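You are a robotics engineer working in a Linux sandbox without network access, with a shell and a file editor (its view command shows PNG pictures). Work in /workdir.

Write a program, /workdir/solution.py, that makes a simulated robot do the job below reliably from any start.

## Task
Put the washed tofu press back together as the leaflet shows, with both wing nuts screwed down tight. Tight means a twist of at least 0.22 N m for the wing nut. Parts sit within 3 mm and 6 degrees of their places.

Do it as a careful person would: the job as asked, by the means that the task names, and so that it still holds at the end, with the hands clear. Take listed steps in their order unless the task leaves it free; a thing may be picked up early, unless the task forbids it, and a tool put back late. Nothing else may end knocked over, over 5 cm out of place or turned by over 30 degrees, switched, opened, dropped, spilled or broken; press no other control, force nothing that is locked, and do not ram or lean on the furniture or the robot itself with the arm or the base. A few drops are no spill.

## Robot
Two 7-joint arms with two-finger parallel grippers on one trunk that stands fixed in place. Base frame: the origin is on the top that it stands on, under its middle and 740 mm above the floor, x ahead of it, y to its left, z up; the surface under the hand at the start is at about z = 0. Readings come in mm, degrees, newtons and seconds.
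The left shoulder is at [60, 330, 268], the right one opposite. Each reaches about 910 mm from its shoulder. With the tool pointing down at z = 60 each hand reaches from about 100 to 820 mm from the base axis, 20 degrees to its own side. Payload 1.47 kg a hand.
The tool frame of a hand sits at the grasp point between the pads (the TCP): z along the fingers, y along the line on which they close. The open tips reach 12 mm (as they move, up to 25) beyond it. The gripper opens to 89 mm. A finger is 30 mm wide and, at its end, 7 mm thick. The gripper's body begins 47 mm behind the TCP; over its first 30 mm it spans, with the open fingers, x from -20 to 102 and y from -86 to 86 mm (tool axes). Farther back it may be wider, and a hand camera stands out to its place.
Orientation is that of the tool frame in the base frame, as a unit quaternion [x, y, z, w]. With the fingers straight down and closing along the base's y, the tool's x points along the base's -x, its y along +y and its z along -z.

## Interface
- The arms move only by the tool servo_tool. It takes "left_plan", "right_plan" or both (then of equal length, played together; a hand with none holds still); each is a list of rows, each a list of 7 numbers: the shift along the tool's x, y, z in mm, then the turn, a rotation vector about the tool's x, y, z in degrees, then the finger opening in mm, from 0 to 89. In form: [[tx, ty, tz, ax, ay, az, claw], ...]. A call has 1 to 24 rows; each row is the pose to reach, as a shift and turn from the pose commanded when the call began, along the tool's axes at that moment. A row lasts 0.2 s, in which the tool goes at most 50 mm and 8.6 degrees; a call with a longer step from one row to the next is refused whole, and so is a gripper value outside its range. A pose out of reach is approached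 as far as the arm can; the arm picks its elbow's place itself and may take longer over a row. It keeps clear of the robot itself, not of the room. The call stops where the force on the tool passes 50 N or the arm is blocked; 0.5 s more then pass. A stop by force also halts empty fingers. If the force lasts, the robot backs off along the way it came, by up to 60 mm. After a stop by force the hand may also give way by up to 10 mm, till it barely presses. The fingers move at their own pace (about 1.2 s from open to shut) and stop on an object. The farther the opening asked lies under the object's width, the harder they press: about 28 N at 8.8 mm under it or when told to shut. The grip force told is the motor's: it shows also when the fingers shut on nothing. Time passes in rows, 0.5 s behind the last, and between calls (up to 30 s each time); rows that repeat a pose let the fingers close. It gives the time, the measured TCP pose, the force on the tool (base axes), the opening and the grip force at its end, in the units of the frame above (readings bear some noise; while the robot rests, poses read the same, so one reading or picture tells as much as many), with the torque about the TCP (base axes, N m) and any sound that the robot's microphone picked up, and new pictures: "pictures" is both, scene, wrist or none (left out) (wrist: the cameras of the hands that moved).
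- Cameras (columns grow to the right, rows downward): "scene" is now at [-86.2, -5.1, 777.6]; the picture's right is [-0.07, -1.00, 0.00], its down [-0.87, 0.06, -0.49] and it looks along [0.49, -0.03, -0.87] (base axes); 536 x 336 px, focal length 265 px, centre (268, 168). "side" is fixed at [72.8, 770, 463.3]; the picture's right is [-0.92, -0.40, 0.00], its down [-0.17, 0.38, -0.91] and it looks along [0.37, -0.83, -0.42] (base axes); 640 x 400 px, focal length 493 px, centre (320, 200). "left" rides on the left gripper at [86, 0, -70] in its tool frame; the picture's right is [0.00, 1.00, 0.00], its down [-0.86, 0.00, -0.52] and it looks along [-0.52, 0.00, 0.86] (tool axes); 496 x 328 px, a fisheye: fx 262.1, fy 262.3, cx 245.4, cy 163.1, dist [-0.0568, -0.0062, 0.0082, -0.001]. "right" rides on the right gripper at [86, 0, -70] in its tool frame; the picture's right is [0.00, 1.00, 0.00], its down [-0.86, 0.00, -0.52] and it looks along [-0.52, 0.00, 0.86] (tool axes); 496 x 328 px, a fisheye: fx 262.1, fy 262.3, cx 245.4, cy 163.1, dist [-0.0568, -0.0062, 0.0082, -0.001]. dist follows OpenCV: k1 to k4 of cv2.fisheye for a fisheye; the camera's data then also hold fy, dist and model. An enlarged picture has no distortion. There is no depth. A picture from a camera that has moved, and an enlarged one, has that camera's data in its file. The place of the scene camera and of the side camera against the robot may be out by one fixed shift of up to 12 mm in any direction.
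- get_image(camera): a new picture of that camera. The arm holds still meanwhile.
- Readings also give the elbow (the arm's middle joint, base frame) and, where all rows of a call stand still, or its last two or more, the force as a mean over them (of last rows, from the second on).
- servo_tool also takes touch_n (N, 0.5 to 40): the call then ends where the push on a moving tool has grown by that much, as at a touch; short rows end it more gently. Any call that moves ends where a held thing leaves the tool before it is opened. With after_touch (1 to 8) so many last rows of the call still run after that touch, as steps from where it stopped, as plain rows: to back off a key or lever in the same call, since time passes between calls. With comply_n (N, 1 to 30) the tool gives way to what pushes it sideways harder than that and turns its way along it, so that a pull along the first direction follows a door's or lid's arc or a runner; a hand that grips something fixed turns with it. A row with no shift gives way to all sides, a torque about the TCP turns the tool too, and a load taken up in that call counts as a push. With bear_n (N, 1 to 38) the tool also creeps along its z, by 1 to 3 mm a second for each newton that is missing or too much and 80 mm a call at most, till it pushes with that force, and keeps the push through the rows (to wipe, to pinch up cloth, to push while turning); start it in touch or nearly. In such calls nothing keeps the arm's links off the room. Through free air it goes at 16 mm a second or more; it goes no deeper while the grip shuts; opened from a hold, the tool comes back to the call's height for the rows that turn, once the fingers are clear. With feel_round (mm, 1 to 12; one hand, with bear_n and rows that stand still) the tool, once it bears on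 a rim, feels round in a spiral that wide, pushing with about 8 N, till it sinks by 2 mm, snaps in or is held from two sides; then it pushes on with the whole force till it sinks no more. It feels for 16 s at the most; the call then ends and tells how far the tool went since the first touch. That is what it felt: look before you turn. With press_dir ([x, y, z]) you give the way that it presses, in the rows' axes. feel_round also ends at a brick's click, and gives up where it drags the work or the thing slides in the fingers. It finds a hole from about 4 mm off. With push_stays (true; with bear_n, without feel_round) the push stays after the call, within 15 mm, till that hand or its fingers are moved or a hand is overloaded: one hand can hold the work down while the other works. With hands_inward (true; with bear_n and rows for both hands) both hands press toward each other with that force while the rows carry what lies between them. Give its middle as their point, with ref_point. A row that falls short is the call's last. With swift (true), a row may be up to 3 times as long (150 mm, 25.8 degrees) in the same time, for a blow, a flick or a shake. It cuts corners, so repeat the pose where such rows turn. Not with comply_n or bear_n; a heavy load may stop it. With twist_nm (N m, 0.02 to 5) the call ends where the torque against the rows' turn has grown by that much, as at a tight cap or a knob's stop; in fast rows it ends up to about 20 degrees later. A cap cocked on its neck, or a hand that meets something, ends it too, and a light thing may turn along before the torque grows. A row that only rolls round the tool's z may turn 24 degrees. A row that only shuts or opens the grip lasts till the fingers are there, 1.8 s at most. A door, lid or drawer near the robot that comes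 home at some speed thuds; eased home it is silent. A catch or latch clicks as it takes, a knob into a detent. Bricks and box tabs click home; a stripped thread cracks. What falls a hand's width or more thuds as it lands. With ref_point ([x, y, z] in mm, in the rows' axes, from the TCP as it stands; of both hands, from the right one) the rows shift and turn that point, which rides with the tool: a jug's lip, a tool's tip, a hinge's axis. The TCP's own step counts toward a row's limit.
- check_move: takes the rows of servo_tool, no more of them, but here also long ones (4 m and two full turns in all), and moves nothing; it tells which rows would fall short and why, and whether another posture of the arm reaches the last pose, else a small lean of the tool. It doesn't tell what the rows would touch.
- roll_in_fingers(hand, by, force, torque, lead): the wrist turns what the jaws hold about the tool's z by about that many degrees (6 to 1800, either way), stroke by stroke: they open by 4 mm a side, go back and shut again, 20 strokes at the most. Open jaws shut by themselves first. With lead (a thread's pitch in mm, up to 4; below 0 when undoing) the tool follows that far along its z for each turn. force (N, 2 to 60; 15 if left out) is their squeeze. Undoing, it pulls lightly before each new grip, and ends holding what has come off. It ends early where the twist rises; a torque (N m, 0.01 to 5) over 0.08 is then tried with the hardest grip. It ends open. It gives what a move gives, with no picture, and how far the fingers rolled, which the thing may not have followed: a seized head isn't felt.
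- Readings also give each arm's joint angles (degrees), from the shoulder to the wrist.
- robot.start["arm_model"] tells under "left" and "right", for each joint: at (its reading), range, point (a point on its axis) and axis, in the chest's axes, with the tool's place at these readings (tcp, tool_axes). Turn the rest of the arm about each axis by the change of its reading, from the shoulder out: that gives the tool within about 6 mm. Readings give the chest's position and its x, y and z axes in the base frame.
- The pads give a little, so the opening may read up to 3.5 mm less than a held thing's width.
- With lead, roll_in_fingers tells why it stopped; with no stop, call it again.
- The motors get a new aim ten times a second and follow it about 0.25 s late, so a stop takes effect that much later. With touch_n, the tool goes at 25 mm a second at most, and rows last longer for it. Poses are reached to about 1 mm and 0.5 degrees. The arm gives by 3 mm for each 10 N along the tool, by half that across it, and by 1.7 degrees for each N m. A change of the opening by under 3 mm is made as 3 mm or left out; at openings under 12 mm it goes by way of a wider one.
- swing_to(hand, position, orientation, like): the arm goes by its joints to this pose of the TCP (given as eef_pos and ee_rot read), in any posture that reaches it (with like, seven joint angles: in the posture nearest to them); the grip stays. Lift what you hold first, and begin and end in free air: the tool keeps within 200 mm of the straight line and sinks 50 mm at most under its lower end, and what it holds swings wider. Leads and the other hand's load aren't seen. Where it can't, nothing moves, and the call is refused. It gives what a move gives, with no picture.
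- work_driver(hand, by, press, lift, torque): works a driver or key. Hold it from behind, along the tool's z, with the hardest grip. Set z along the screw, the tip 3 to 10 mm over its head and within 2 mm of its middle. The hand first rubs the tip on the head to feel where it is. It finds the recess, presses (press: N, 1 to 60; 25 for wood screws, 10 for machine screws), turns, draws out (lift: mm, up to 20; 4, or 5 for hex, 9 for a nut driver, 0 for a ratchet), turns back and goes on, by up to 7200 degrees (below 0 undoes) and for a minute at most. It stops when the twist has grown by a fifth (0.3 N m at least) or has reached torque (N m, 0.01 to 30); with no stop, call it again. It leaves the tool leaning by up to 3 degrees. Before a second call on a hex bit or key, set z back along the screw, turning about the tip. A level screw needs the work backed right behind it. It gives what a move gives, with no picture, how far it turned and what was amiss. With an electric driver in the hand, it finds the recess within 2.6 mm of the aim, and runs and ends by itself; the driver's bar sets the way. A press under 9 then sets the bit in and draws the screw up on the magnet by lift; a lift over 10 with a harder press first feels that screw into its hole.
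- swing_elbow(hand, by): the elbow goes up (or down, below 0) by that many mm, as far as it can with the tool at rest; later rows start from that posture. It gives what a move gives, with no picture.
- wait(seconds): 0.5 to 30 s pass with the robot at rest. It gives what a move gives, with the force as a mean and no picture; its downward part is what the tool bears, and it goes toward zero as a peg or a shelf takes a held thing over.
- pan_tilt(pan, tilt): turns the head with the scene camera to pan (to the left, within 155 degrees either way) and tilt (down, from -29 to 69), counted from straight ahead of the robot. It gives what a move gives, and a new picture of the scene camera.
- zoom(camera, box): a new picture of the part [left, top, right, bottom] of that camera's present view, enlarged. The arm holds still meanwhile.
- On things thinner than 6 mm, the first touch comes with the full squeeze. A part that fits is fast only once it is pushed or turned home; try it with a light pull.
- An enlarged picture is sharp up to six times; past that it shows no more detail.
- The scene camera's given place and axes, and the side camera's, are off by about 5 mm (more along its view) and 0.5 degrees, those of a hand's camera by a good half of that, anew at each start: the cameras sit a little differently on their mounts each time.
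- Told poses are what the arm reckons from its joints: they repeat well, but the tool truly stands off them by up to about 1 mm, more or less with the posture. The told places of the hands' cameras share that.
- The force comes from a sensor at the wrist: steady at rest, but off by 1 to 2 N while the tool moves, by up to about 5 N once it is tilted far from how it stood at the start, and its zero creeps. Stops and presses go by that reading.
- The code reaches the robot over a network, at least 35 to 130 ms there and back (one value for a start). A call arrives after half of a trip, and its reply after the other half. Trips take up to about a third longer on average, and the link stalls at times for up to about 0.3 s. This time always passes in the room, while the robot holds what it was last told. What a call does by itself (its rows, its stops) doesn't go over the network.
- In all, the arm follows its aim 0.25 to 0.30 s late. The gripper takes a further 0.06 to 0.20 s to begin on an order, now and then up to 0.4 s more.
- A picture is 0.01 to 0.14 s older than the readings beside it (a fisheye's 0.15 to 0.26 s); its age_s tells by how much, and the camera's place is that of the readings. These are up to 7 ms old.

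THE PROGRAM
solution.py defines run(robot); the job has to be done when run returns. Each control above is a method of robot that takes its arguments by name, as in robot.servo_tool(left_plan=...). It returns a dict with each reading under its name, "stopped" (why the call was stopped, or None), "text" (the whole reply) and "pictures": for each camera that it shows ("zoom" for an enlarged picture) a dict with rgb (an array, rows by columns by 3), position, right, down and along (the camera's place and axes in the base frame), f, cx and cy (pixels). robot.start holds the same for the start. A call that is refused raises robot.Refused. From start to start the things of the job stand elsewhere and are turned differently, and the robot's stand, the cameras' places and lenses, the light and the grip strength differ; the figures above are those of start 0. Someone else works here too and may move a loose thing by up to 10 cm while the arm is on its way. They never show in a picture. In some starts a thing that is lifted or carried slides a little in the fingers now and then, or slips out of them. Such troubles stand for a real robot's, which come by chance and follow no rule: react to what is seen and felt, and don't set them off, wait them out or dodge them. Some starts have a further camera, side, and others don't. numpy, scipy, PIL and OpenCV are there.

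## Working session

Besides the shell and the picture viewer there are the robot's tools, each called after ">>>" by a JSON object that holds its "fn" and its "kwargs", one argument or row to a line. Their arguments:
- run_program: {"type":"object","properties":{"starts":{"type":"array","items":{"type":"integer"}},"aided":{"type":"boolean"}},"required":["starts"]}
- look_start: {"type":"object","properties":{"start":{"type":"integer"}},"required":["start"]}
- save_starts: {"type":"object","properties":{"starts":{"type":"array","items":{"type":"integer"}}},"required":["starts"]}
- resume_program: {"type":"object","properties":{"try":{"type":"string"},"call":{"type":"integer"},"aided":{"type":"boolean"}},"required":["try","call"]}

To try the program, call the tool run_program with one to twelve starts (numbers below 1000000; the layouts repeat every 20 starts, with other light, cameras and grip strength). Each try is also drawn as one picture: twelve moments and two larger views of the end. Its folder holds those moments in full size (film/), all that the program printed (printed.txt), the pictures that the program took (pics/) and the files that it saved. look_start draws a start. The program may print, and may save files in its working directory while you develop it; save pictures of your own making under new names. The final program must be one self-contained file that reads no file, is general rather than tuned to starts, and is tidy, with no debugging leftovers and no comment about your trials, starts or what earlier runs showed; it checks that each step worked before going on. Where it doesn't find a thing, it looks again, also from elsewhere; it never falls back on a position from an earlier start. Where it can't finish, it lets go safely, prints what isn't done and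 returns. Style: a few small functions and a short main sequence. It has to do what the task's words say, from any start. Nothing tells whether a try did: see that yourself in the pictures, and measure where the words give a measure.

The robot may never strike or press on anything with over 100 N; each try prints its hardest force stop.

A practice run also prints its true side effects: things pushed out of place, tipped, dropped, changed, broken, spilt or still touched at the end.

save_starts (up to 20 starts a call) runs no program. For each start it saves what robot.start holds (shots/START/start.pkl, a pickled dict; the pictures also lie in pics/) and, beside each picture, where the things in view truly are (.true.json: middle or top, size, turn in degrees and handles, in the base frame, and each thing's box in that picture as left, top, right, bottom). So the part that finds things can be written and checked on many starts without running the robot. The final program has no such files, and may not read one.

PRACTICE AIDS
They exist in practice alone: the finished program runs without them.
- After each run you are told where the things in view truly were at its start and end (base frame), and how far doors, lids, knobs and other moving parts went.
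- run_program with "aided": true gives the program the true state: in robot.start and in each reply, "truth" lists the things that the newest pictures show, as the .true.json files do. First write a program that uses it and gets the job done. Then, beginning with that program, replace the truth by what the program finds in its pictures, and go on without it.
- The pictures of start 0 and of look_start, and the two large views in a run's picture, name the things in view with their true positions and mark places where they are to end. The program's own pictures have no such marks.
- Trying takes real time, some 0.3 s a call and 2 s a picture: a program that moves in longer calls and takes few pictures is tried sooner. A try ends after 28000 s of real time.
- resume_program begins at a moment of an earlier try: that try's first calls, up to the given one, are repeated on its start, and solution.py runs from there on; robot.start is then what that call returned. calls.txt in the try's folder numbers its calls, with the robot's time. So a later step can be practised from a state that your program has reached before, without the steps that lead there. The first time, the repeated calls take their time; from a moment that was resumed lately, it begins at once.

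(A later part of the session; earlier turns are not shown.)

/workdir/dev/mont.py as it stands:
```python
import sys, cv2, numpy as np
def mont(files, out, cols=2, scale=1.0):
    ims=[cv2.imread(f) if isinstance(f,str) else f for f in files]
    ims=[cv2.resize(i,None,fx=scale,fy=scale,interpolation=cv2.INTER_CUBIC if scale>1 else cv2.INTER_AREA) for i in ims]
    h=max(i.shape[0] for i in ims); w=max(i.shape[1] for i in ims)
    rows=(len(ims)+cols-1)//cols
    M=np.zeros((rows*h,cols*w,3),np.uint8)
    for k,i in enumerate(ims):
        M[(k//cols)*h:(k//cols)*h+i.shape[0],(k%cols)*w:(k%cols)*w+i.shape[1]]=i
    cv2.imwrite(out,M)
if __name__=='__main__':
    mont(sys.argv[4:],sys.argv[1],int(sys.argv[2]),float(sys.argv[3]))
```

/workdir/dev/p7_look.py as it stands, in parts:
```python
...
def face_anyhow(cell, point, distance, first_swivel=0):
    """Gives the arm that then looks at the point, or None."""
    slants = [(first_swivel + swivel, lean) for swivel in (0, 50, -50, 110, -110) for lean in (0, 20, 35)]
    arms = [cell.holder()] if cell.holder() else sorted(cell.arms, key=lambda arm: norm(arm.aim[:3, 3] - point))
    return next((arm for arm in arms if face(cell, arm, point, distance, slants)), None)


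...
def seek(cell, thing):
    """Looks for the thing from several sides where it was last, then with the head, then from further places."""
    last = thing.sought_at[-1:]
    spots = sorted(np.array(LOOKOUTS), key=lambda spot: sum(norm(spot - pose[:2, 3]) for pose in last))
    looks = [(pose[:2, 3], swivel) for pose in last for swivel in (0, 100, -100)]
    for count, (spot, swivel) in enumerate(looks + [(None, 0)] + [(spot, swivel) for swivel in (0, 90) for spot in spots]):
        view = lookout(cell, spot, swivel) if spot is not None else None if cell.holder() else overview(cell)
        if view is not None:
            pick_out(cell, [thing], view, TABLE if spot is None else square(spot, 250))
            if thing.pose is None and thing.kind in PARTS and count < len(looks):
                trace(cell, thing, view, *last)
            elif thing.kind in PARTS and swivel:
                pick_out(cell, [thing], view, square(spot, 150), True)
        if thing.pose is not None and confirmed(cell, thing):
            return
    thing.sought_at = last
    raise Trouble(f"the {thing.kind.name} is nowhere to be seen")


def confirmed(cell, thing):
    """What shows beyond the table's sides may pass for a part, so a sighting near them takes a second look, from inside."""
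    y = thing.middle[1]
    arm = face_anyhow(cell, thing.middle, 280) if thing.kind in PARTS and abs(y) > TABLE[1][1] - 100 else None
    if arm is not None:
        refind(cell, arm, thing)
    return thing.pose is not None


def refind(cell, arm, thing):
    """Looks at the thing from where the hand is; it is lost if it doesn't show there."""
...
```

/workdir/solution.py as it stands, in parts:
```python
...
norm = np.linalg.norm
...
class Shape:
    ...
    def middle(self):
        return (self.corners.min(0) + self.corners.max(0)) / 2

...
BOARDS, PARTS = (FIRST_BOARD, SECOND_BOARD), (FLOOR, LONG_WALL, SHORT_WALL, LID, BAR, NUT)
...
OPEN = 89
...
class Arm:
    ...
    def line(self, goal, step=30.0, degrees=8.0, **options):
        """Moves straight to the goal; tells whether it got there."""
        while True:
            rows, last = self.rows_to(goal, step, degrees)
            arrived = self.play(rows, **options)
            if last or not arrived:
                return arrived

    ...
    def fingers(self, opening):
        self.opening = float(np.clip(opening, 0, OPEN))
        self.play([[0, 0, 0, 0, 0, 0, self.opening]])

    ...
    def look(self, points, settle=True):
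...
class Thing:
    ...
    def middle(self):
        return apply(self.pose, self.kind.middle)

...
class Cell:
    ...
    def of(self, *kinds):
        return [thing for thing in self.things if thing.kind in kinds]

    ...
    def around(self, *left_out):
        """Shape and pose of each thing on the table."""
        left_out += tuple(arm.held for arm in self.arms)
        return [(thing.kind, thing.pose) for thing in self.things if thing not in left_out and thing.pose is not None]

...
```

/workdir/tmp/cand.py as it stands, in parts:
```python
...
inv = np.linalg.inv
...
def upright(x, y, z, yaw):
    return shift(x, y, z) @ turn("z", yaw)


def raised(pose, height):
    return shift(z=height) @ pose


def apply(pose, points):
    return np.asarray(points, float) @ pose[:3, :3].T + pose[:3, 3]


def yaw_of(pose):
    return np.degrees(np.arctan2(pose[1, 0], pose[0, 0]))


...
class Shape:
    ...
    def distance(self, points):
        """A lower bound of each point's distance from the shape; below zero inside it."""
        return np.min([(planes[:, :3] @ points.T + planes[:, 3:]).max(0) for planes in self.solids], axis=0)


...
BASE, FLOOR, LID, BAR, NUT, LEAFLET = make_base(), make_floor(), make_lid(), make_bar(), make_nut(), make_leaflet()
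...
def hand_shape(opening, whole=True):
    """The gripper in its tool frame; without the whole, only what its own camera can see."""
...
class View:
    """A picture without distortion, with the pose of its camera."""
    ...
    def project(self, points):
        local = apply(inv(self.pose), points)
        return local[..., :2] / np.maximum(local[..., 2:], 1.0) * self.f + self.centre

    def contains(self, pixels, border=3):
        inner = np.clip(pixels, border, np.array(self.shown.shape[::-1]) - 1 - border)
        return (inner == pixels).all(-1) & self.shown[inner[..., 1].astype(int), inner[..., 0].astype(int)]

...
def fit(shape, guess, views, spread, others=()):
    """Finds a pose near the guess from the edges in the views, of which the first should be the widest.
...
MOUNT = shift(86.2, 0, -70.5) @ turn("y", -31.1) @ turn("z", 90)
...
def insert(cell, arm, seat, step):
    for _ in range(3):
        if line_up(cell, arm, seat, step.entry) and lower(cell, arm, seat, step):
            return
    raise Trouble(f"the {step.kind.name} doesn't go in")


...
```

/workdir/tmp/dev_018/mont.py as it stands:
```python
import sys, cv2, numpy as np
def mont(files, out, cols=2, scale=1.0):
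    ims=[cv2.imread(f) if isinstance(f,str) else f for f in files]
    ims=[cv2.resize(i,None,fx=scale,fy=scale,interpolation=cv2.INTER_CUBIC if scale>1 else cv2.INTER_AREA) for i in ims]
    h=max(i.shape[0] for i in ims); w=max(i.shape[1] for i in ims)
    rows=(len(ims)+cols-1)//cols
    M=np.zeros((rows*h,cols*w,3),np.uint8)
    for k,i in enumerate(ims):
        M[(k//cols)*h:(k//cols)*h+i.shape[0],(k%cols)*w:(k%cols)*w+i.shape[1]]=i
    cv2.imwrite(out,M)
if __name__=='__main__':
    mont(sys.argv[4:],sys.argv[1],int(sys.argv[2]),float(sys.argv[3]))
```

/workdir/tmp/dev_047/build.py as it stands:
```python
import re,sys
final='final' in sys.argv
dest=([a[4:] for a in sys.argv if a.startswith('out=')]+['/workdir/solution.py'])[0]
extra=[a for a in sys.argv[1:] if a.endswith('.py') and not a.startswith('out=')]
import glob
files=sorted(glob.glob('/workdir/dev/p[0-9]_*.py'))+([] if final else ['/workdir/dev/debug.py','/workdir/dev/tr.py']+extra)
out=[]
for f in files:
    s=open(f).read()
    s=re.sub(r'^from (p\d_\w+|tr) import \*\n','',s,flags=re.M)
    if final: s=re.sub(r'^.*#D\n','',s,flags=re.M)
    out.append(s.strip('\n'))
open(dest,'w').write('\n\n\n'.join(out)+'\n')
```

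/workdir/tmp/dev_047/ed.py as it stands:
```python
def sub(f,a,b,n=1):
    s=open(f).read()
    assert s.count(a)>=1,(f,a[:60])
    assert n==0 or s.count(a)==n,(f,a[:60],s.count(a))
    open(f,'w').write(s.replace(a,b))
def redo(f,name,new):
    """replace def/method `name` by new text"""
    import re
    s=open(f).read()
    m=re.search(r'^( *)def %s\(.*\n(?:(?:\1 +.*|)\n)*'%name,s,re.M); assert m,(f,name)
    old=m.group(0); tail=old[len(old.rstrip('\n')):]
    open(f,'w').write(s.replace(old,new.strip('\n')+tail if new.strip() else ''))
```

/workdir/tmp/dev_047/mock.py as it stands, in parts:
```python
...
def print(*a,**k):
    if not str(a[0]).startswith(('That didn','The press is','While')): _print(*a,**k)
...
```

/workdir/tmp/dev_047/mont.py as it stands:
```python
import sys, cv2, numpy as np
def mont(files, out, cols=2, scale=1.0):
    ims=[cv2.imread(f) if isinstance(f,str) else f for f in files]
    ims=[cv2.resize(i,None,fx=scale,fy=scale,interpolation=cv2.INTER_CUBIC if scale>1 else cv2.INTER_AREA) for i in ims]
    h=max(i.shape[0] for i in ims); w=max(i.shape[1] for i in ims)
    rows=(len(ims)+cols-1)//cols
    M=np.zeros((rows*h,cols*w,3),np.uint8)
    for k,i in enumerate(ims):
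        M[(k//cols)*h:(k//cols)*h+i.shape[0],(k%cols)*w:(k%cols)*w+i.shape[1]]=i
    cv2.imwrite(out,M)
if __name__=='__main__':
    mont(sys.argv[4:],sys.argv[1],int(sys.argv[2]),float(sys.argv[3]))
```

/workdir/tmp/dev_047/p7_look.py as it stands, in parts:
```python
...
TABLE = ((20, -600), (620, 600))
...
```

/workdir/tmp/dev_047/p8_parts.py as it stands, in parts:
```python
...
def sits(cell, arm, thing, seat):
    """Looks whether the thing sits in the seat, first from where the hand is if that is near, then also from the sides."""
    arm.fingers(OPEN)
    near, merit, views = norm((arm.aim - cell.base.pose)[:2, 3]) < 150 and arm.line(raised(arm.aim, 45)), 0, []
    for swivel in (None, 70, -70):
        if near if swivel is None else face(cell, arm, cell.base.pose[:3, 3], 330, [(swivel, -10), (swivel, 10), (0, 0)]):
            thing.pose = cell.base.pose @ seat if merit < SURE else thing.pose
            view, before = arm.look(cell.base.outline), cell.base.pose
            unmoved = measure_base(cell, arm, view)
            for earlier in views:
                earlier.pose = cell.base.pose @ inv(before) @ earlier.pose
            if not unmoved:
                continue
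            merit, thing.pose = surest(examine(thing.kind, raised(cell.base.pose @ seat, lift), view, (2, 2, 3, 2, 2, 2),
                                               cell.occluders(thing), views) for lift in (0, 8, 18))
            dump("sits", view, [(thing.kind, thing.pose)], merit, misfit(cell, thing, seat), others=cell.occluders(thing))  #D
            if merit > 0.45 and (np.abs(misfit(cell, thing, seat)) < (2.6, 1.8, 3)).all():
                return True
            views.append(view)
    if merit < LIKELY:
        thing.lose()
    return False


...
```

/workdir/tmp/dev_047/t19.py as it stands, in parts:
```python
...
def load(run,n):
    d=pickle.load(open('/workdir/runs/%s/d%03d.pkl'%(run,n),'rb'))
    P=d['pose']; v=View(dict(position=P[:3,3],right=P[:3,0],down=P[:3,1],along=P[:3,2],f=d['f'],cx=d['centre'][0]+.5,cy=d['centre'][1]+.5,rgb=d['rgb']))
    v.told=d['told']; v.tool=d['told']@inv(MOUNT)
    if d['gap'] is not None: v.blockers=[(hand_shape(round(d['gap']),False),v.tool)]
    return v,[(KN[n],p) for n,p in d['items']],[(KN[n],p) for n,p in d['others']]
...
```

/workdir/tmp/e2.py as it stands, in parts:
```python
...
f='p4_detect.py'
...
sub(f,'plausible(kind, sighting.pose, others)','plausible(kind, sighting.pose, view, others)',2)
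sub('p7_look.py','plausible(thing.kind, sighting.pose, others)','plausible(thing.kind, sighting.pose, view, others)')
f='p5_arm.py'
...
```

View /workdir/runs/047_start111/film.png

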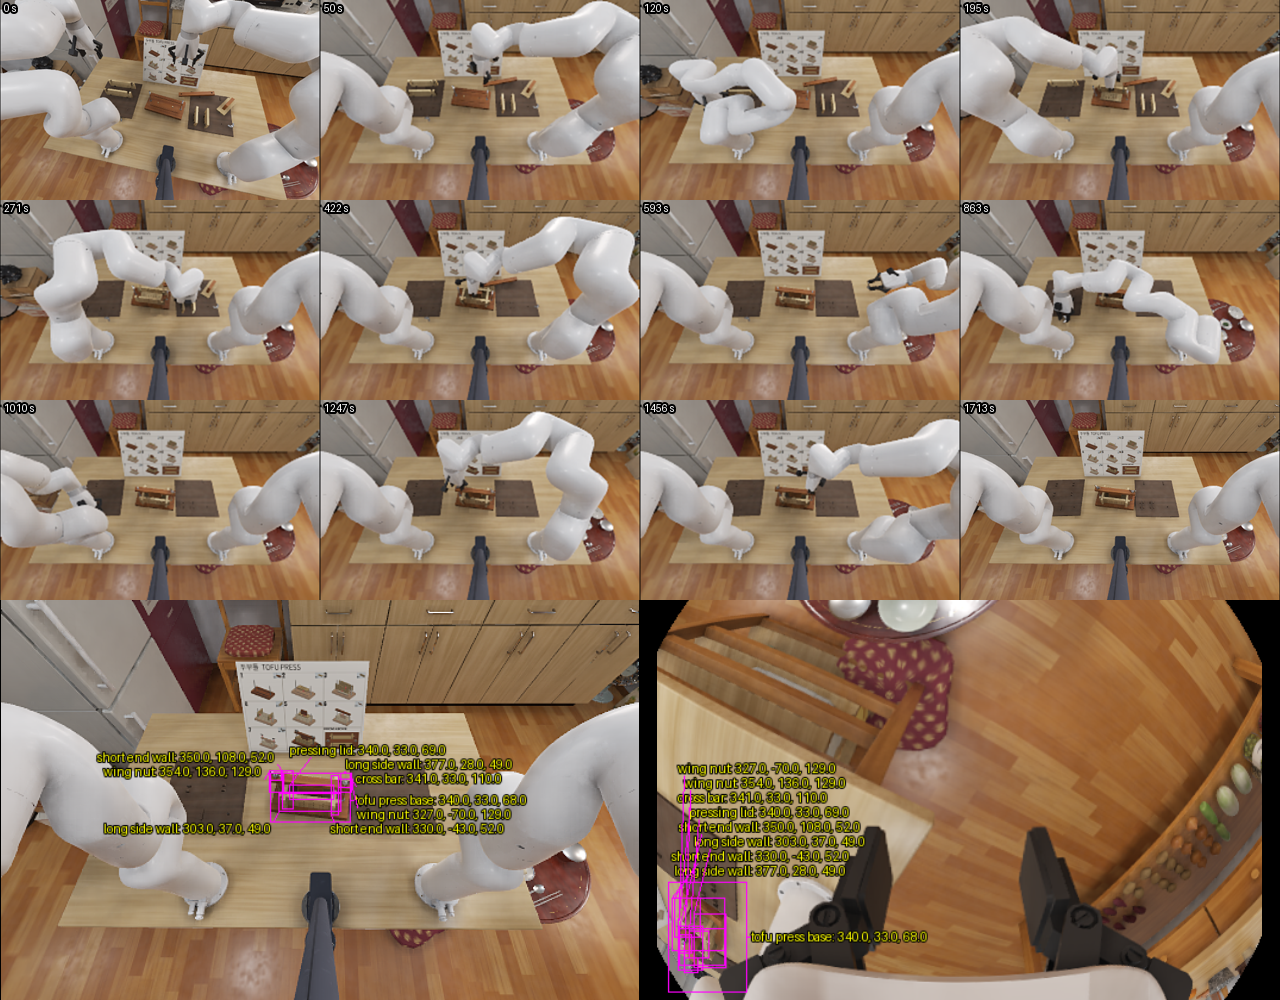

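```bash
cd /workdir/runs/047_start111/pics; python3 - <<'EOF'
import sys,json,glob
sys.path.insert(0,'/workdir/dev')
exec(open('/workdir/tmp/cand.py').read())
ids=sorted(int(f.split('_')[0]) for f in glob.glob('*_zoom.json'))
hand=hand_shape(60,False)
pose=upright(345,61,0,-98)
for i in ids:
    if i<20 or i>640: continue
    j=json.load(open(f'{i}_zoom.json')); j['rgb']=cv2.imread(f'{i}_zoom.png')[...,::-1].copy()
    v=View(j); v.blockers=[(hand,v.pose@inv(MOUNT))]
    px=v.project(apply(pose,BASE.corners))
    if not v.contains(px,-0+0).mean()>0.6: continue
    best=max((fit(BASE,g,[v],(7,7,5,.5,.5,3)) for g in (upright(345,61,0,-98),upright(343,47,0,-98),upright(340,33,0,-97))),key=lambda r:r[1])
    print(i,'%.2f'%best[1],best[0][:3,3].round(),round(yaw_of(best[0])),v.pose[:3,3].round())
EOF
```

```text
Traceback (most recent call last):
  File "<stdin>", line 9, in <module>
FileNotFoundError: [Errno 2] No such file or directory: '22_zoom.json'
```

```bash
cd /workdir/runs/047_start111/pics; python3 - <<'EOF'
import sys,json,glob
sys.path.insert(0,'/workdir/dev')
exec(open('/workdir/tmp/cand.py').read())
ids=sorted(int(f.split('_')[0]) for f in glob.glob('*_zoom.json'))
hand=hand_shape(60,False)
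pose=upright(345,61,0,-98)
for i in ids:
    if i<20 or i>640: continue
    j=json.load(open(f'{i:03d}_zoom.json')); j['rgb']=cv2.imread(f'{i:03d}_zoom.png')[...,::-1].copy()
    v=View(j); v.blockers=[(hand,v.pose@inv(MOUNT))]
    px=v.project(apply(pose,BASE.corners))
    if not v.contains(px,0).mean()>0.6: continue
    best=max((fit(BASE,g,[v],(7,7,5,.5,.5,3)) for g in (upright(345,61,0,-98),upright(343,47,0,-98),upright(340,33,0,-97))),key=lambda r:r[1])
    print(i,'%.2f'%best[1],best[0][:3,3].round(),round(yaw_of(best[0])),v.pose[:3,3].round())
EOF
```

```text
22 0.91 [342.  61.  -3.] -98 [180.  -9. 276.]
28 0.94 [345.  57.  -1.] -98 [367.  14. 316.]
34 0.90 [347.  61.  -2.] -98 [395. 201. 275.]
40 0.87 [344.  58.  -2.] -98 [ 481. -103.  225.]
50 0.84 [345.  60.  -9.] -98 [435. -74. 265.]
56 0.90 [348.  62.  -8.] -98 [380. 107. 303.]
62 0.88 [347.  61.  -9.] -98 [192. 103. 265.]
68 0.88 [343.  59.  -8.] -98 [560. 114. 215.]
112 0.27 [349.  47.   4.] -97 [354. 119. 266.]
117 0.64 [347.  62.  -2.] -98 [352. 120. 156.]
121 0.66 [347.  62.  -2.] -97 [352. 119. 155.]
129 0.86 [347.  62.  -1.] -98 [351. 119. 220.]
156 0.53 [346.  61.  -1.] -98 [391. 140. 280.]
161 0.26 [342.  63. -10.] -98 [393. 140. 161.]
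166 0.28 [342.  63.  -9.] -98 [393. 140. 161.]
174 0.69 [347.  61.  -2.] -98 [393. 140. 230.]
200 0.36 [347.  62.  -0.] -97 [320. 151. 279.]
204 0.23 [341.  41. -12.] -98 [320. 151. 162.]
208 0.20 [343.  62.  -3.] -100 [320. 150. 162.]
213 0.23 [342.  62.  -3.] -101 [320. 152. 161.]
217 0.25 [346.  37.  11.] -97 [320. 151. 161.]
227 0.51 [348.  61.  11.] -98 [319. 152. 231.]
252 0.48 [346.  59.   4.] -98 [395. -25. 283.]
257 0.43 [345.  60.   5.] -98 [389. -22. 224.]
261 0.42 [345.  60.   5.] -98 [390. -23. 224.]
265 0.42 [345.  60.   5.] -98 [390. -22. 224.]
269 0.50 [346.  58.  -2.] -98 [390. -23. 224.]
282 0.65 [341.  29.  -2.] -97 [412. -22. 261.]
297 0.56 [343.  30.  -4.] -97 [539. 116. 249.]
320 0.49 [341.  29.  -2.] -97 [459.  90. 285.]
324 0.44 [343.  29.   1.] -98 [460.  91. 218.]
332 0.34 [338.  31.   6.] -98 [459.  92. 256.]
356 0.29 [341.  31. -10.] -98 [351. 116. 285.]
360 0.19 [331.  32.   9.] -98 [351. 117. 220.]
368 0.33 [352.  56.  15.] -98 [352. 118. 251.]
391 0.22 [350.  29.  -4.] -98 [355. 120. 255.]
395 0.26 [350.  28.  -1.] -98 [353. 125. 239.]
399 0.25 [354.  57.  -1.] -98 [355. 125. 240.]
403 0.24 [354.  57.   0.] -98 [353. 124. 240.]
407 0.26 [354.  57.  -1.] -98 [355. 123. 241.]
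417 0.36 [352.  37. -12.] -98 [353. 124. 276.]
466 0.36 [345.  28. -11.] -97 [458. -93. 283.]
532 0.46 [342.  33.  -2.] -98 [247. -41. 255.]
537 0.43 [342.  35.   9.] -98 [247. -41. 239.]
542 0.44 [341.  35.   8.] -98 [247. -40. 240.]
547 0.42 [341.  33.   9.] -98 [246. -41. 241.]
553 0.22 [340.  33.  -7.] -98 [ 354. -154.  219.]
560 0.22 [339.  28.   7.] -98 [ 356. -154.  222.]
568 0.21 [340.  34.   7.] -98 [ 356. -154.  221.]
575 0.19 [339.  28.   8.] -98 [ 356. -153.  221.]
582 0.29 [340.  35. -18.] -98 [ 357. -152.  220.]
590 0.27 [340.  35. -17.] -98 [ 356. -153.  219.]
597 0.30 [340.  35. -17.] -98 [ 356. -153.  219.]
604 0.30 [340.  35. -17.] -98 [ 356. -152.  219.]
612 0.28 [340.  35. -16.] -98 [ 356. -153.  217.]
619 0.32 [340.  35. -15.] -98 [ 356. -154.  217.]
```

```bash
cd /workdir/runs/047_start111; ls pics | grep -E "^(2[5-9][0-9]|30[0-9])_zoom.png" | tr '\n' ' '; awk '$1>=235 && $1<=290 {printf "%s:%s:%s ", $1,$2,substr($4,1,5)}' calls.txt; python3 /workdir/dev/mont.py /workdir/tmp/m.png 3 0.9 pics/252_zoom.png pics/257_zoom.png pics/265_zoom.png pics/269_zoom.png pics/282_zoom.png pics/297_zoom.png
```

```text
252_zoom.png 257_zoom.png 261_zoom.png 265_zoom.png 269_zoom.png 282_zoom.png 288_zoom.png 289_zoom.png 290_zoom.png 291_zoom.png 297_zoom.png 303_zoom.png 235:291.7:servo 236:292.8:wait 237:292.8:zoom 238:294.0:servo 239:294.8:servo 240:295.8:wait 241:295.9:zoom 242:297.0:servo 243:298.0:servo 244:302.1:servo 245:319.7:servo 246:321.2:servo 247:322.5:servo 248:323.7:servo 249:325.5:servo 250:326.5:servo 251:327.6:wait 252:327.6:zoom 253:328.8:servo 254:330.6:swing 255:330.7:check 256:331.5:servo 257:332.5:wait 258:332.6:zoom 259:332.7:zoom 260:332.8:zoom 261:332.9:zoom 262:341.1:swing 263:341.1:check 264:341.9:servo 265:343.0:wait 266:343.1:zoom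 267:346.0:swing 268:346.1:check 269:346.9:servo 270:347.0:check 271:348.0:wait 272:348.1:zoom 273:349.1:check 274:349.9:servo 275:350.0:check 276:351.6:servo 277:354.6:servo 278:356.0:servo 279:357.6:servo 280:358.8:servo 281:359.8:servo 282:359.9:check 283:360.9:servo 284:362.8:swing 285:362.8:check 286:363.8:servo 287:364.9:wait 288:364.9:zoom 289:366.1:servo 290:369.5:servo 
```

View /workdir/tmp/m.png

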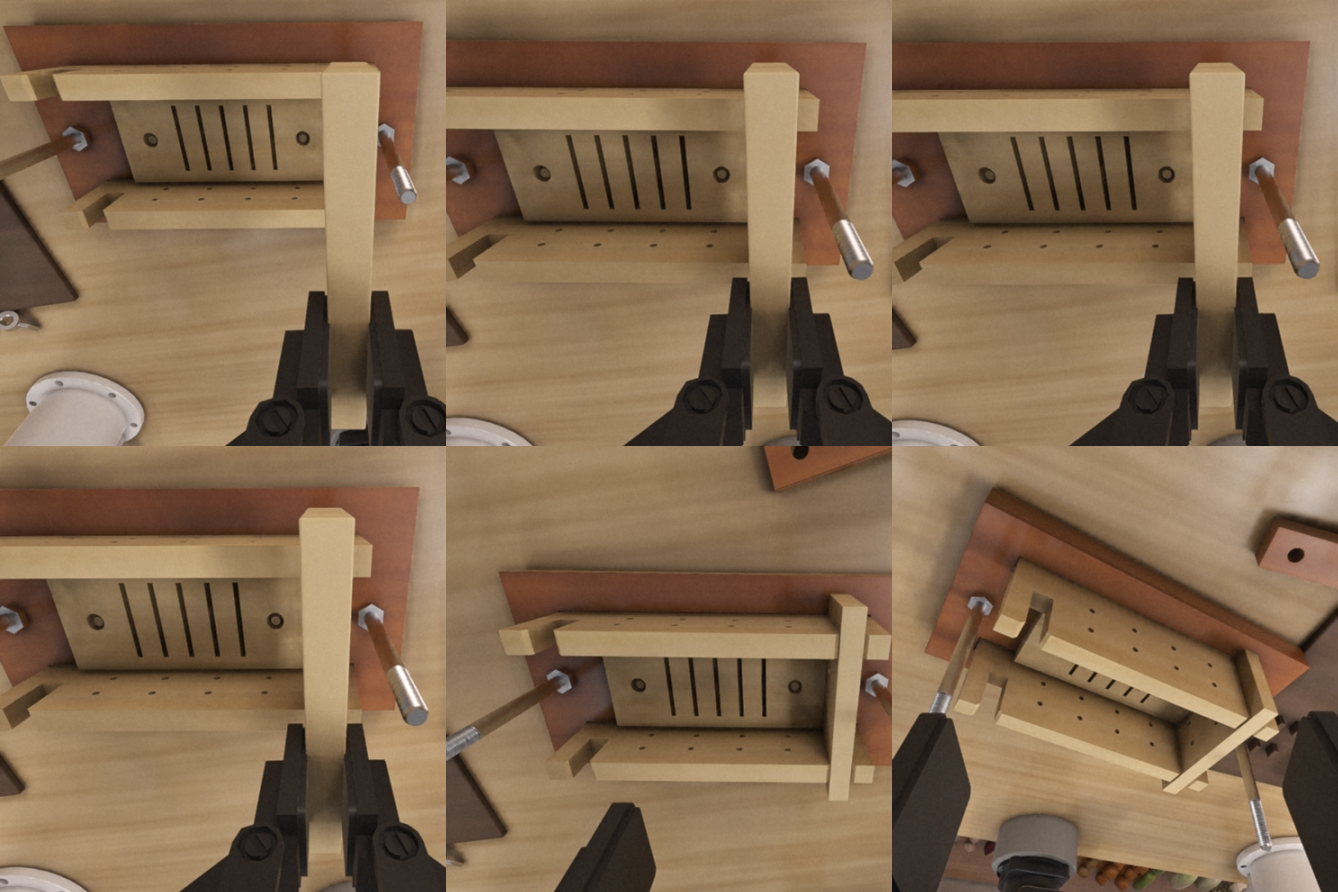

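```bash
cd /workdir/runs/047_start111/pics; python3 - <<'EOF'
import sys,json,glob
sys.path.insert(0,'/workdir/dev')
exec(open('/workdir/tmp/cand.py').read())
def tool(i):
    j=json.load(open(f'{i:03d}_zoom.json')); j['rgb']=np.zeros((4,4,3)); return View(j).pose@inv(MOUNT)
base=upright(346,60,0,-98)
for i in (269,282):
    t=inv(base)@tool(i); print(i,t[:3,3].round(1),'z axis',t[:3,2].round(2),'y axis',t[:3,1].round(2))
t=raised(tool(282),-45)
for o in (20,40,50,60,70,80,89):
    print(o,'clearance to base %.1f'%BASE.distance(apply(inv(base)@t,hand_shape(o).skin)).min(), 'low',apply(t,hand_shape(o).skin)[:,2].min().round())
EOF
sed -n '/    def rise/,/^    def [a-z_]*(self.*):$/p;/    def fingers/,/^    def [a-z_]*(self.*):$/p;/    def line/,/^    def [a-z_]*(self.*):$/p' /workdir/dev/p5_arm.py; grep -n "fingers(" /workdir/dev/p*.py; sed -n '/    def park/,/^    def [a-z_]*(self.*):$/p;/    def travel/,/^    def [a-z_]*(self.*):$/p;/    def carried/,/^    def [a-z_]*(self.*):$/p' /workdir/dev/p6_cell.py; sed -n '/^def swept_hand/,/^def crowding/p;/^def crowding/,/^def [a-z_]*(.*):$/p' /workdir/dev/p*.py
```

```text
269 [ 76.  -26.2 148.8] z axis [ 0.    0.06 -1.  ] y axis [1. 0. 0.]
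282 [ 74.3  -3.8 185.2] z axis [-0.    0.07 -1.  ] y axis [1.   0.02 0.  ]
20 clearance to base 3.0 low 114.0
40 clearance to base -1.4 low 115.0
50 clearance to base -1.9 low 117.0
60 clearance to base -3.5 low 118.0
70 clearance to base 1.3 low 121.0
80 clearance to base 6.2 low 124.0
89 clearance to base 10.6 low 127.0
    def line(self, goal, step=30.0, degrees=8.0, **options):
        """Moves straight to the goal; tells whether it got there."""
        while True:
            rows, last = self.rows_to(goal, step, degrees)
            arrived = self.play(rows, **options)
            if last or not arrived:
                return arrived

    def reaches(self, goal):
    def rise(self, height, step=10.0, **options):
        """Moves up, and also away from the robot's body where that is too near; tells whether it got there."""
        goal, offsets = raised(self.aim, height), self.aim[:2, 3] - self.feet
        away = shift(*25 * unit(offsets[norm(offsets, axis=1).argmin()]))
        return self.line(goal, step, **options) or not self.reply["stopped"] and self.line(away @ goal, step, **options)

    def fingers(self, opening):
    def fingers(self, opening):
        self.opening = float(np.clip(opening, 0, OPEN))
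        self.play([[0, 0, 0, 0, 0, 0, self.opening]])

    def swing(self, goal, angles):
/workdir/dev/p5_arm.py:210:    def fingers(self, opening):
/workdir/dev/p8_parts.py:9:    arm.fingers(grasp.width - grasp.slack - 10)
/workdir/dev/p8_parts.py:12:        arm.fingers(grasp.width + grasp.play)
/workdir/dev/p8_parts.py:21:    arm.fingers(opening)
/workdir/dev/p8_parts.py:74:            arm.fingers(OPEN)
/workdir/dev/p8_parts.py:96:    arm.fingers(arm.width + (18 if thing.kind is NUT else 7))
/workdir/dev/p8_parts.py:211:        arm.fingers(0)
/workdir/dev/p8_parts.py:263:    taker.fingers(plan.grasp.width + 20)
/workdir/dev/p8_parts.py:272:    giver.fingers(giver.width + 12)
/workdir/dev/p8_parts.py:380:    arm.fingers(OPEN)
/workdir/dev/p8_parts.py:412:        arm.fingers(0)
/workdir/dev/p9_nuts.py:108:    arm.fingers(FORK_OPEN)
/workdir/dev/p9_nuts.py:147:        arm.fingers(FORK_OPEN)
/workdir/dev/p9_nuts.py:159:    arm.fingers(FORK)
/workdir/dev/p9_nuts.py:166:    arm.fingers(FORK_OPEN)
/workdir/dev/p9_nuts.py:197:        arm.fingers(2 * HUB_RADIUS - 10)
    def carried(self, arm):
        """Points on the hand and on what it holds, in the tool's frame."""
        points = hand_shape(round(arm.gap)).skin
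        return points if arm.held is None else np.vstack([points, apply(arm.hold, arm.held.kind.skin)])

    def swing_is_free(self, arm, start, end):
    def travel(self, arm, goal, angles=None, descent=0.0):
        """Brings the tool to the goal over the top of everything, in a posture that suits the descent from there."""
        if angles is None:
            (angles,), (cost,) = self.postures(arm, [raised(goal, -descent)], descent)
            if cost == np.inf:
                raise NoWay(f"the {arm.name} arm doesn't reach")
        distance, angle = gap_between(arm.aim, goal)
        if distance > 25 or angle > 20 or np.abs(angles - arm.angles).max() > 60:
            if self.other(arm).held is None:
                self.park(self.other(arm))
            self.approach(arm, goal, angles)
        if not arm.reaches(goal):
            raise NoWay(f"the {arm.name} arm can't get down there")
        arm.go(goal, 40)

    def park(self, arm):
    def park(self, arm):
        if gap_between(arm.aim, arm.rest_pose)[0] > 100:
            self.approach(arm, arm.rest_pose, self.rests[arm])


@functools.lru_cache(None)
def grasps_of(kind):
    """Ways to pinch the part from an edge of a pair of its faces, with how much each is disliked."""
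    grasps = []
    for frame, width, half_x, half_z, dislike in kind.pinches:
        for quarter in range(4):
            along, across = (half_x, half_z) if quarter % 2 == 0 else (half_z, half_x)
            edge = frame @ turn("y", 90 * quarter) @ shift(z=-across)
            depths = [depth for depth in (26, 21, 17, 14, 10.5, 7) if depth < 2 * across]
            offsets = [offset for offset in range(-54, 55, 6) if abs(offset) <= max(0, along - 8)]
            for offset, depth, lean, spin in itertools.product(offsets, depths, range(-45, 46, 15), (0, 180)):
                tool = edge @ shift(offset, 0, depth) @ turn("y", lean) @ turn("z", spin) @ shift(z=-finger_reach(width))
                cost = (offset / 20) ** 2 + abs(lean) / 30 + 5 * (1 - depth / depths[0]) + 3 * (quarter % 2)
                grasps.append(Grasp(tool, width, cost + dislike))
    return grasps


@functools.lru_cache(None)
def swept_hand(width, play):
    """The hand as it closes on that width from that much wider."""
    opening, hand = min(OPEN, round(width + play)), Shape()
    hand.include(hand_shape(opening), shift(z=finger_reach(width) - finger_reach(opening)))
    return hand


def crowding(hand, tool, obstacles):
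    """The cost of the hand's nearness to the obstacles; the finger tips may come close to what lies under them."""
    if clearance(apply(raised(tool, 1.2), hand.skin), obstacles, 3) < 2.4:
        return np.inf
    studs = min((hand.distance(apply(inv(tool) @ pose, STUD_AXES)).min() - 4 for shape, pose in obstacles if shape is BASE),
                default=np.inf)
    return np.inf if studs < 2 else 10 / max(min(studs, clearance(apply(raised(tool, 10), hand.skin), obstacles, 12)), 1)


def slant(tools):
    return np.degrees(np.arccos(np.clip(-tools[..., 2, 2], -1, 1)))


def plans_for(cell, thing, start, targets, grasps, steepest=50, breadth=3.5):
    """Ways to take the thing from the start and bring it to one of the targets, the best first."""
    targets, tools = np.reshape(targets, (-1, 4, 4)), np.array([grasp.tool for grasp in grasps])
    first, last = slant(start @ tools), slant(targets[:, None] @ tools)
    costs = ((first / 45) ** 2 + (last / 45) ** 2 + [grasp.cost for grasp in grasps]
             + norm((targets - start)[:, None, :2, 3], axis=2) / 300)
    obstacles, plans = cell.obstacles(thing), []

    @functools.cache
    def taking(index):
        hand = swept_hand(grasps[index].width, grasps[index].play)
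        cost = crowding(hand, start @ tools[index], obstacles)
        return cost if cost < np.inf and thing.kind.distance(apply(tools[index], hand.skin)).min() > 3 else np.inf

    pairs = sorted(zip(*np.nonzero((first < 50) & (last < steepest))), key=lambda pair: costs[pair])
    options = ((costs[pair] + taking(pair[1]), costs[pair], grasps[pair[1]], targets[pair[0]])
               for pair in pairs if taking(pair[1]) < np.inf)
    for _ in range(16):
        batch = list(itertools.islice(options, 120))
        if not batch or plans and batch[0][1] + 7 > plans[0].cost + breadth:
            break
        free = [(cost + crowding(swept_hand(grasp.width, 8), target @ grasp.tool, obstacles), grasp, target)
                for cost, _, grasp, target in batch]
        free = [option for option in free if option[0] < np.inf]
        for arm in cell.arms if free else ():
            angles, there = cell.postures(arm, [start @ grasp.tool for _, grasp, _ in free], HOVER)
            both = there + cell.postures(arm, [target @ grasp.tool for _, grasp, target in free], 110)[1]
            plans += [Plan(cost + both[k], arm, grasp, angles[k], target)
                      for k, (cost, grasp, target) in enumerate(free) if cost + both[k] < 45]
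        plans.sort(key=lambda plan: plan.cost)
    return plans


def free_places(cell, thing, attitude):
    """Poses in that attitude on open, level ground, at a few spots on either side of the table."""
    attitude = thing.kind.grounded(attitude)
    halves = np.abs(apply(attitude, thing.kind.corners)[:, :2]).max(0) + 22
    ground = box_corners(*[np.linspace(-half, half, int(half / 2.5)) for half in halves], [0])
    obstacles, places = cell.obstacles(thing), []

    def level(pose):
        points = apply(raised(pose, 5), ground)
        return clearance(points, obstacles) > 4.5 and (pose[2, 3] == 0 or cell.on_board(points))

    for side in SIDES:
        spots, chosen = box_corners(range(160, 520, 30), range(side * 90, side * 500, side * 30), [0]), []
        for spot in sorted(spots, key=lambda spot: norm(spot - (380, side * 280, 0))):
            if len(chosen) < 4 and all(norm(spot - other) > 70 for other in chosen):
                poses = list(filter(level, (upright(*spot[:2], z, yaw) for z in (BOARD_TOP, 0) for yaw in range(0, 360, 30))))
                places += [pose @ attitude for pose in (poses[len(chosen) % 2::2] if len(poses) > 6 else poses)]
                chosen += [spot] if poses else []
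    return places


def other_places(cell, thing, attitude):
    return [place for place in free_places(cell, thing, attitude) if norm((place - thing.pose)[:2, 3]) > 100]
def swept_hand(width, play):
    """The hand as it closes on that width from that much wider."""
    opening, hand = min(OPEN, round(width + play)), Shape()
    hand.include(hand_shape(opening), shift(z=finger_reach(width) - finger_reach(opening)))
    return hand


def crowding(hand, tool, obstacles):
def crowding(hand, tool, obstacles):
    """The cost of the hand's nearness to the obstacles; the finger tips may come close to what lies under them."""
    if clearance(apply(raised(tool, 1.2), hand.skin), obstacles, 3) < 2.4:
        return np.inf
    studs = min((hand.distance(apply(inv(tool) @ pose, STUD_AXES)).min() - 4 for shape, pose in obstacles if shape is BASE),
                default=np.inf)
    return np.inf if studs < 2 else 10 / max(min(studs, clearance(apply(raised(tool, 10), hand.skin), obstacles, 12)), 1)


def slant(tools):
```

```bash
cd /workdir/dev; python3 - <<'EOF'
from ed import *
sub('p8_parts.py','''    arm.fingers(OPEN)
    near, merit, views = norm((arm.aim - cell.base.pose)[:2, 3]) < 150 and arm.line(raised(arm.aim, 45)), 0, []
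''','''    near, merit, views = norm((arm.aim - cell.base.pose)[:2, 3]) < 150 and arm.line(raised(arm.aim, 45)), 0, []
    arm.fingers(OPEN)
''')
redo('p7_look.py','confirmed','''
def confirmed(cell, thing):
    """What shows beyond the table's sides may pass for a part, so a sighting near them takes a second, closer look."""
    doubtful = thing.kind in PARTS and abs(thing.middle[1]) > TABLE[1][1] - 100
    arm = face_anyhow(cell, thing.middle, 280) if doubtful else None
    if arm is not None:
        refind(cell, arm, thing)
    return thing.pose is not None
''')
EOF
cat runmock.sh; python3 build.py final; cd ..; awk 'length>130' solution.py | wc -l; grep -n "note(\|dump(\|save(\|#D\|pickle\|open(" solution.py; diff tmp/final_047.py solution.py; sed -n 1,30p dev/p8_parts.py
```

```text
export OMP_NUM_THREADS=1 OPENBLAS_NUM_THREADS=1
cd /workdir/dev; rm -f /workdir/tmp/mk_*.txt /workdir/tmp/mock_sol*.py
echo "$@" | tr ' ' '\n' | xargs -P2 -I{} sh -c 'python3 ${MOCK:-mock.py} {} > /workdir/tmp/mk_{}.txt 2>&1'
for n in "$@"; do cat /workdir/tmp/mk_$n.txt; done
0
537a538
> TABLE, TABLE_RIM = ((20, -600), (620, 600)), ((-40, -620), (720, 620))
635,636c636,637
< def metal_spots(view, others, heights):
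<     """Points at these heights where something small is much bluer than its surroundings."""
---
> def metal_spots(view, others, heights, low, high):
>     """Points at these heights, between the two corners, where something small is much bluer than its surroundings."""
641c642
<     order, eye = np.argsort(-metal[rows, columns])[:8], view.pose[:3, 3]
---
>     order, eye = np.argsort(-metal[rows, columns]), view.pose[:3, 3]
643c644,645
<     return [np.r_[eye[:2] + slope * (eye[2] - z - 9), z] for slope in slopes for z in heights]
---
>     spots = [np.r_[eye[:2] + slope * (eye[2] - z - 9), z] for slope in slopes for z in heights]
>     return [spot for spot in spots if (spot[:2] > low).all() and (spot[:2] < high).all()][:10 * len(heights)]
676c678
<     low, high = np.array(area, float)
---
>     low, high = np.clip(np.array(area, float), *TABLE_RIM)
682c684
<         spots = [spot for spot in metal_spots(above, others, heights) if (spot[:2] > low).all() and (spot[:2] < high).all()]
---
>         spots = metal_spots(above, others, heights, low, high)
1318d1319
< TABLE = ((20, -600), (620, 600))
1397c1398
< def trace(cell, thing, view):
---
> def trace(cell, thing, view, last):
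1399,1400c1400
<     last, others = thing.sought_at[-1], cell.occluders(thing)
<     lowest = apply(last, thing.kind.corners)[:, 2].min()
---
>     others, lowest = cell.occluders(thing), apply(last, thing.kind.corners)[:, 2].min()
1408,1410c1408,1410
<     last = [pose[:2, 3] for pose in thing.sought_at[-1:]]
<     spots = sorted(np.array(LOOKOUTS), key=lambda spot: sum(norm(spot - place) for place in last))
<     looks = [(place, swivel) for place in last for swivel in (0, 100, -100)]
---
>     last = thing.sought_at[-1:]
>     spots = sorted(np.array(LOOKOUTS), key=lambda spot: sum(norm(spot - pose[:2, 3]) for pose in last))
>     looks = [(pose[:2, 3], swivel) for pose in last for swivel in (0, 100, -100)]
1416c1416
<                 trace(cell, thing, view)
---
>                 trace(cell, thing, view, *last)
1419c1419
<         if thing.pose is not None:
---
>         if thing.pose is not None and confirmed(cell, thing):
1421c1421
<     del thing.sought_at[:-1]
---
>     thing.sought_at = last
1424a1425,1433
> def confirmed(cell, thing):
>     """What shows beyond the table's sides may pass for a part, so a sighting near them takes a second, closer look."""
>     doubtful = thing.kind in PARTS and abs(thing.middle[1]) > TABLE[1][1] - 100
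>     arm = face_anyhow(cell, thing.middle, 280) if doubtful else None
>     if arm is not None:
>         refind(cell, arm, thing)
>     return thing.pose is not None
> 
> 
1910d1918
<     arm.fingers(OPEN)
1911a1920
>     arm.fingers(OPEN)
from p7_look import *
# ---------------------------------------------------------------- getting hold of things

LAY_DOWN, DETOUR = "lay down", 8


def grip(arm, thing, grasp):
    """Shuts the fingers; where they meet something of another width, opens them again."""
    arm.fingers(grasp.width - grasp.slack - 10)
    note("grip", arm.gap, arm.reading("force"))  #D
    if not -3.5 - grasp.slack < arm.gap - grasp.width < 3.5:
        arm.fingers(grasp.width + grasp.play)
        return False
    arm.held, arm.hold, arm.width = thing, inv(grasp.tool), arm.gap
    return True


def pick(arm, thing, grasp):
    """Goes down on the thing from above it and lifts it; tells whether it is then in the hand."""
    tool, opening = thing.pose @ grasp.tool @ inv(arm.bias), min(OPEN, grasp.width + grasp.play)
    arm.fingers(opening)
    if arm.line(raised(tool, 8), 5, touch_n=6):
        if thing.kind is NUT:
            arm.line(raised(tool, -5), 1, touch_n=2.5)
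            arm.go(raised(arm.aim, finger_reach(grasp.width - grasp.slack) - finger_reach(opening) + 0.5))
        else:
            arm.line(tool, 2.5, touch_n=6)
    note("down", str(arm.reply["stopped"])[:18], (arm.pose - tool)[:3, 3])  #D
    taken = arm.pose[2, 3] - tool[2, 3] < 3.5 and grip(arm, thing, grasp)
    free = arm.rise(15, 5, touch_n=12)
```

```bash
cd /workdir; cat > tmp/t32.py <<'EOF'
# old against new nut search on the saved overviews of whole tries
import sys,json,glob,re,os
def load(path):
    ns={}; exec(open(path).read(),ns); return ns
import numpy as np, cv2
mods=[load('/workdir/tmp/final_047.py'),load('/workdir/solution.py')]
for d in sorted(glob.glob('/workdir/runs/047_*')+glob.glob('/workdir/runs/041_*'))[int(sys.argv[1])::2]:
    fs=sorted(glob.glob(d+'/pics/0[0-2]*_zoom.json'))[:12]
    out=[]
    for m in mods:
        tiles=[]
        for f in fs:
            j=json.load(open(f)); j['rgb']=cv2.imread(f[:-4]+'png')[...,::-1].copy(); tiles.append(m['View'](j))
        v=m['overhead'](tiles,m['box_corners']((-20,900),(-640,660),(0,60)),0.9)
        others=[]; row=[]
        for k in range(2):
            merit,pose=m['locate'](m['NUT'],v,m['TABLE'],others)
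            row.append('%.2f %s'%(merit,None if pose is None else pose[:2,3].round().astype(int)))
            if pose is not None: others.append((m['NUT'],pose))
        out.append(' '.join(row))
    print(os.path.basename(d),'SAME' if out[0]==out[1] else 'DIFF '+out[0]+' ->',out[1],flush=True)
EOF
(python3 tmp/t32.py 0 > tmp/o1.txt 2>&1 & python3 tmp/t32.py 1 > tmp/o2.txt 2>&1; wait); cat tmp/o1.txt tmp/o2.txt | sort
```

```text
041_start100 DIFF 0.83 [170 119] 0.36 [ 538 -208] -> 0.83 [170 119] 0.53 [318 -99]
041_start101 DIFF 0.40 [ 534 -172] 0.37 [ 592 -170] -> 0.69 [ 263 -366] 0.49 [224 165]
041_start102 DIFF 0.53 [ 533 -204] 0.52 [497 -65] -> 0.84 [ 64 211] 0.52 [497 -65]
041_start105 DIFF 0.43 [543 -74] 0.42 [564 -67] -> 0.52 [ 602 -177] 0.40 [ 562 -184]
041_start92 DIFF 0.42 [ 551 -260] 0.56 [ 587 -264] -> 0.79 [162 155] 0.51 [399  54]
041_start93 DIFF 0.82 [118 226] 0.53 [578 114] -> 0.82 [118 226] 0.53 [ 374 -137]
041_start94 DIFF 0.89 [171 272] 0.50 [573 -50] -> 0.89 [171 272] 0.53 [ 584 -192]
041_start95 DIFF 0.55 [  30 -587] 0.52 [521 180] -> 0.52 [521 180] 0.55 [  30 -587]
041_start96 DIFF 0.55 [529 -95] 0.44 [541 122] -> 0.96 [104 240] 0.54 [527 -95]
041_start97 DIFF 0.84 [212 381] 0.38 [558 -27] -> 0.84 [212 381] 0.58 [613   7]
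041_start98 SAME 0.44 [ 540 -267] 0.49 [ 593 -277]
041_start99 DIFF 0.47 [ 590 -165] 0.40 [ 549 -164] -> 0.83 [219 385] 0.42 [401  45]
047_start103 DIFF 0.63 [595  88] 0.56 [605  87] -> 0.75 [ 245 -326] 0.63 [595  88]
047_start104 DIFF 0.35 [508  47] 0.44 [524  55] -> 0.85 [178 297] 0.51 [559 153]
047_start106 DIFF 0.46 [ 508 -113] 0.40 [ 530 -105] -> 0.84 [167 277] 0.55 [598 106]
047_start107 DIFF 0.53 [535 -61] 0.45 [519 -58] -> 0.86 [ 88 138] 0.53 [535 -61]
047_start108 DIFF 0.49 [ 548 -154] 0.42 [531 -81] -> 0.50 [ 587 -147] 0.51 [ 551 -154]
047_start109 DIFF 0.43 [ 522 -115] 0.37 [ 550 -126] -> 0.90 [ 165 -157] 0.74 [609 104]
047_start110 DIFF 0.40 [ 479 -123] 0.36 [ 498 -101] -> 0.51 [556 120] 0.43 [305 -27]
047_start111 DIFF 0.65 [605  85] 0.66 [599  82] -> 0.73 [ 261 -377] 0.65 [605  85]
047_start112 DIFF 0.47 [ 540 -243] 0.39 [ 442 -472] -> 0.56 [ 598 -244] 0.47 [ 540 -243]
047_start113 DIFF 0.82 [101 219] 0.40 [ 530 -246] -> 0.82 [101 219] 0.45 [ 345 -130]
047_start114 DIFF 0.94 [175 281] 0.57 [564 171] -> 0.94 [175 281] 0.53 [ 611 -185]
047_start115 DIFF 0.48 [531 162] 0.45 [304  68] -> 0.77 [170 323] 0.48 [531 162]
```

```bash
cd /workdir; cat > tmp/t33.py <<'EOF'
import sys,json,glob,re,os,pickle,types
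def load(path):
    ns={}; exec(open(path).read(),ns); return ns
import numpy as np, cv2
mods=[load('/workdir/tmp/final_047.py'),load('/workdir/solution.py')]
T={103:[(254,324),(262,-322)],104:[(192,292),(238,-325)],106:[(174,276),(241,-335)],107:[(91,145),(255,-431)],108:[(209,431),(302,-265)],109:[(213,402),(150,-141)],110:[(254,290),(199,-274)],111:[(201,331),(283,-359)],112:[(163,175),(246,-473)],113:[(119,221),(237,-474)],114:[(181,275),(250,-301)],115:[(166,322),(252,-287)]}
for s in sorted(T)[int(sys.argv[1])::2]:
    d=f'/workdir/runs/047_start{s}'
    fs=sorted(glob.glob(d+'/pics/0[0-2]*_zoom.json'))[:12]
    m=mods[0]
    robot=types.SimpleNamespace(start=pickle.load(open(f'/workdir/shots/{s%20}/start.pkl','rb')))
    cell=m['Cell'](robot); blockers=cell.arms[0].blockers+[i for a in cell.arms for i in cell.parked[a]]
    tiles=[]
    for f in fs:
        j=json.load(open(f)); j['rgb']=cv2.imread(f[:-4]+'png')[...,::-1].copy(); tiles.append(m['View'](j,blockers=blockers))
    v=m['overhead'](tiles,m['box_corners']((-20,900),(-640,660),(0,60)),0.9)
    m['pick_out'](cell,cell.of(m['LEAFLET'],m['BASE']),v,m['TABLE'])
    m['pick_out'](cell,cell.of(*m['PARTS'][:-1]),v,m['TABLE'])
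    out=[]
    for m in mods:
        kinds={k.name:k for k in (m['LEAFLET'],m['BASE'],*m['PARTS'])}
        others=[(kinds[k.name],p) for k,p in cell.around()]; row=[]
        for k in range(2):
            merit,pose=m['locate'](m['NUT'],v,m['TABLE'],others)
            true=pose is not None and np.linalg.norm(np.array(T[s])-pose[:2,3],axis=1).min()<35
            row.append('%.2f %s'%(merit,'true' if true else 'FALSE' if merit>0.68 else '-'))
            if merit>0.68: others.append((m['NUT'],pose))
        out.append(', '.join(row))
    print(s,'old',out[0],'| new',out[1],flush=True)
EOF
export OMP_NUM_THREADS=1 OPENBLAS_NUM_THREADS=1; (python3 tmp/t33.py 0 > tmp/o1.txt 2>&1 & python3 tmp/t33.py 1 > tmp/o2.txt 2>&1; wait); cat tmp/o1.txt tmp/o2.txt | sort; cp solution.py tmp/final_048.py; rm -rf tmp/dev_048; cp -r dev tmp/dev_048
```

```text
103 old 0.76 true, 0.73 true | new 0.76 true, 0.73 true
104 old 0.85 true, 0.47 true | new 0.85 true, 0.79 true
106 old 0.84 true, 0.80 true | new 0.84 true, 0.80 true
107 old 0.86 true, 0.00 - | new 0.86 true, 0.00 -
108 old 0.84 true, 0.43 true | new 0.84 true, 0.45 -
109 old 0.90 true, 0.00 - | new 0.90 true, 0.57 true
110 old 0.84 true, 0.76 true | new 0.84 true, 0.76 true
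111 old 0.78 true, 0.73 true | new 0.78 true, 0.73 true
112 old 0.88 true, 0.42 true | new 0.88 true, 0.42 true
113 old 0.82 true, 0.00 - | new 0.82 true, 0.00 -
114 old 0.94 true, 0.79 true | new 0.94 true, 0.79 true
115 old 0.78 true, 0.00 - | new 0.77 true, 0.74 true
```

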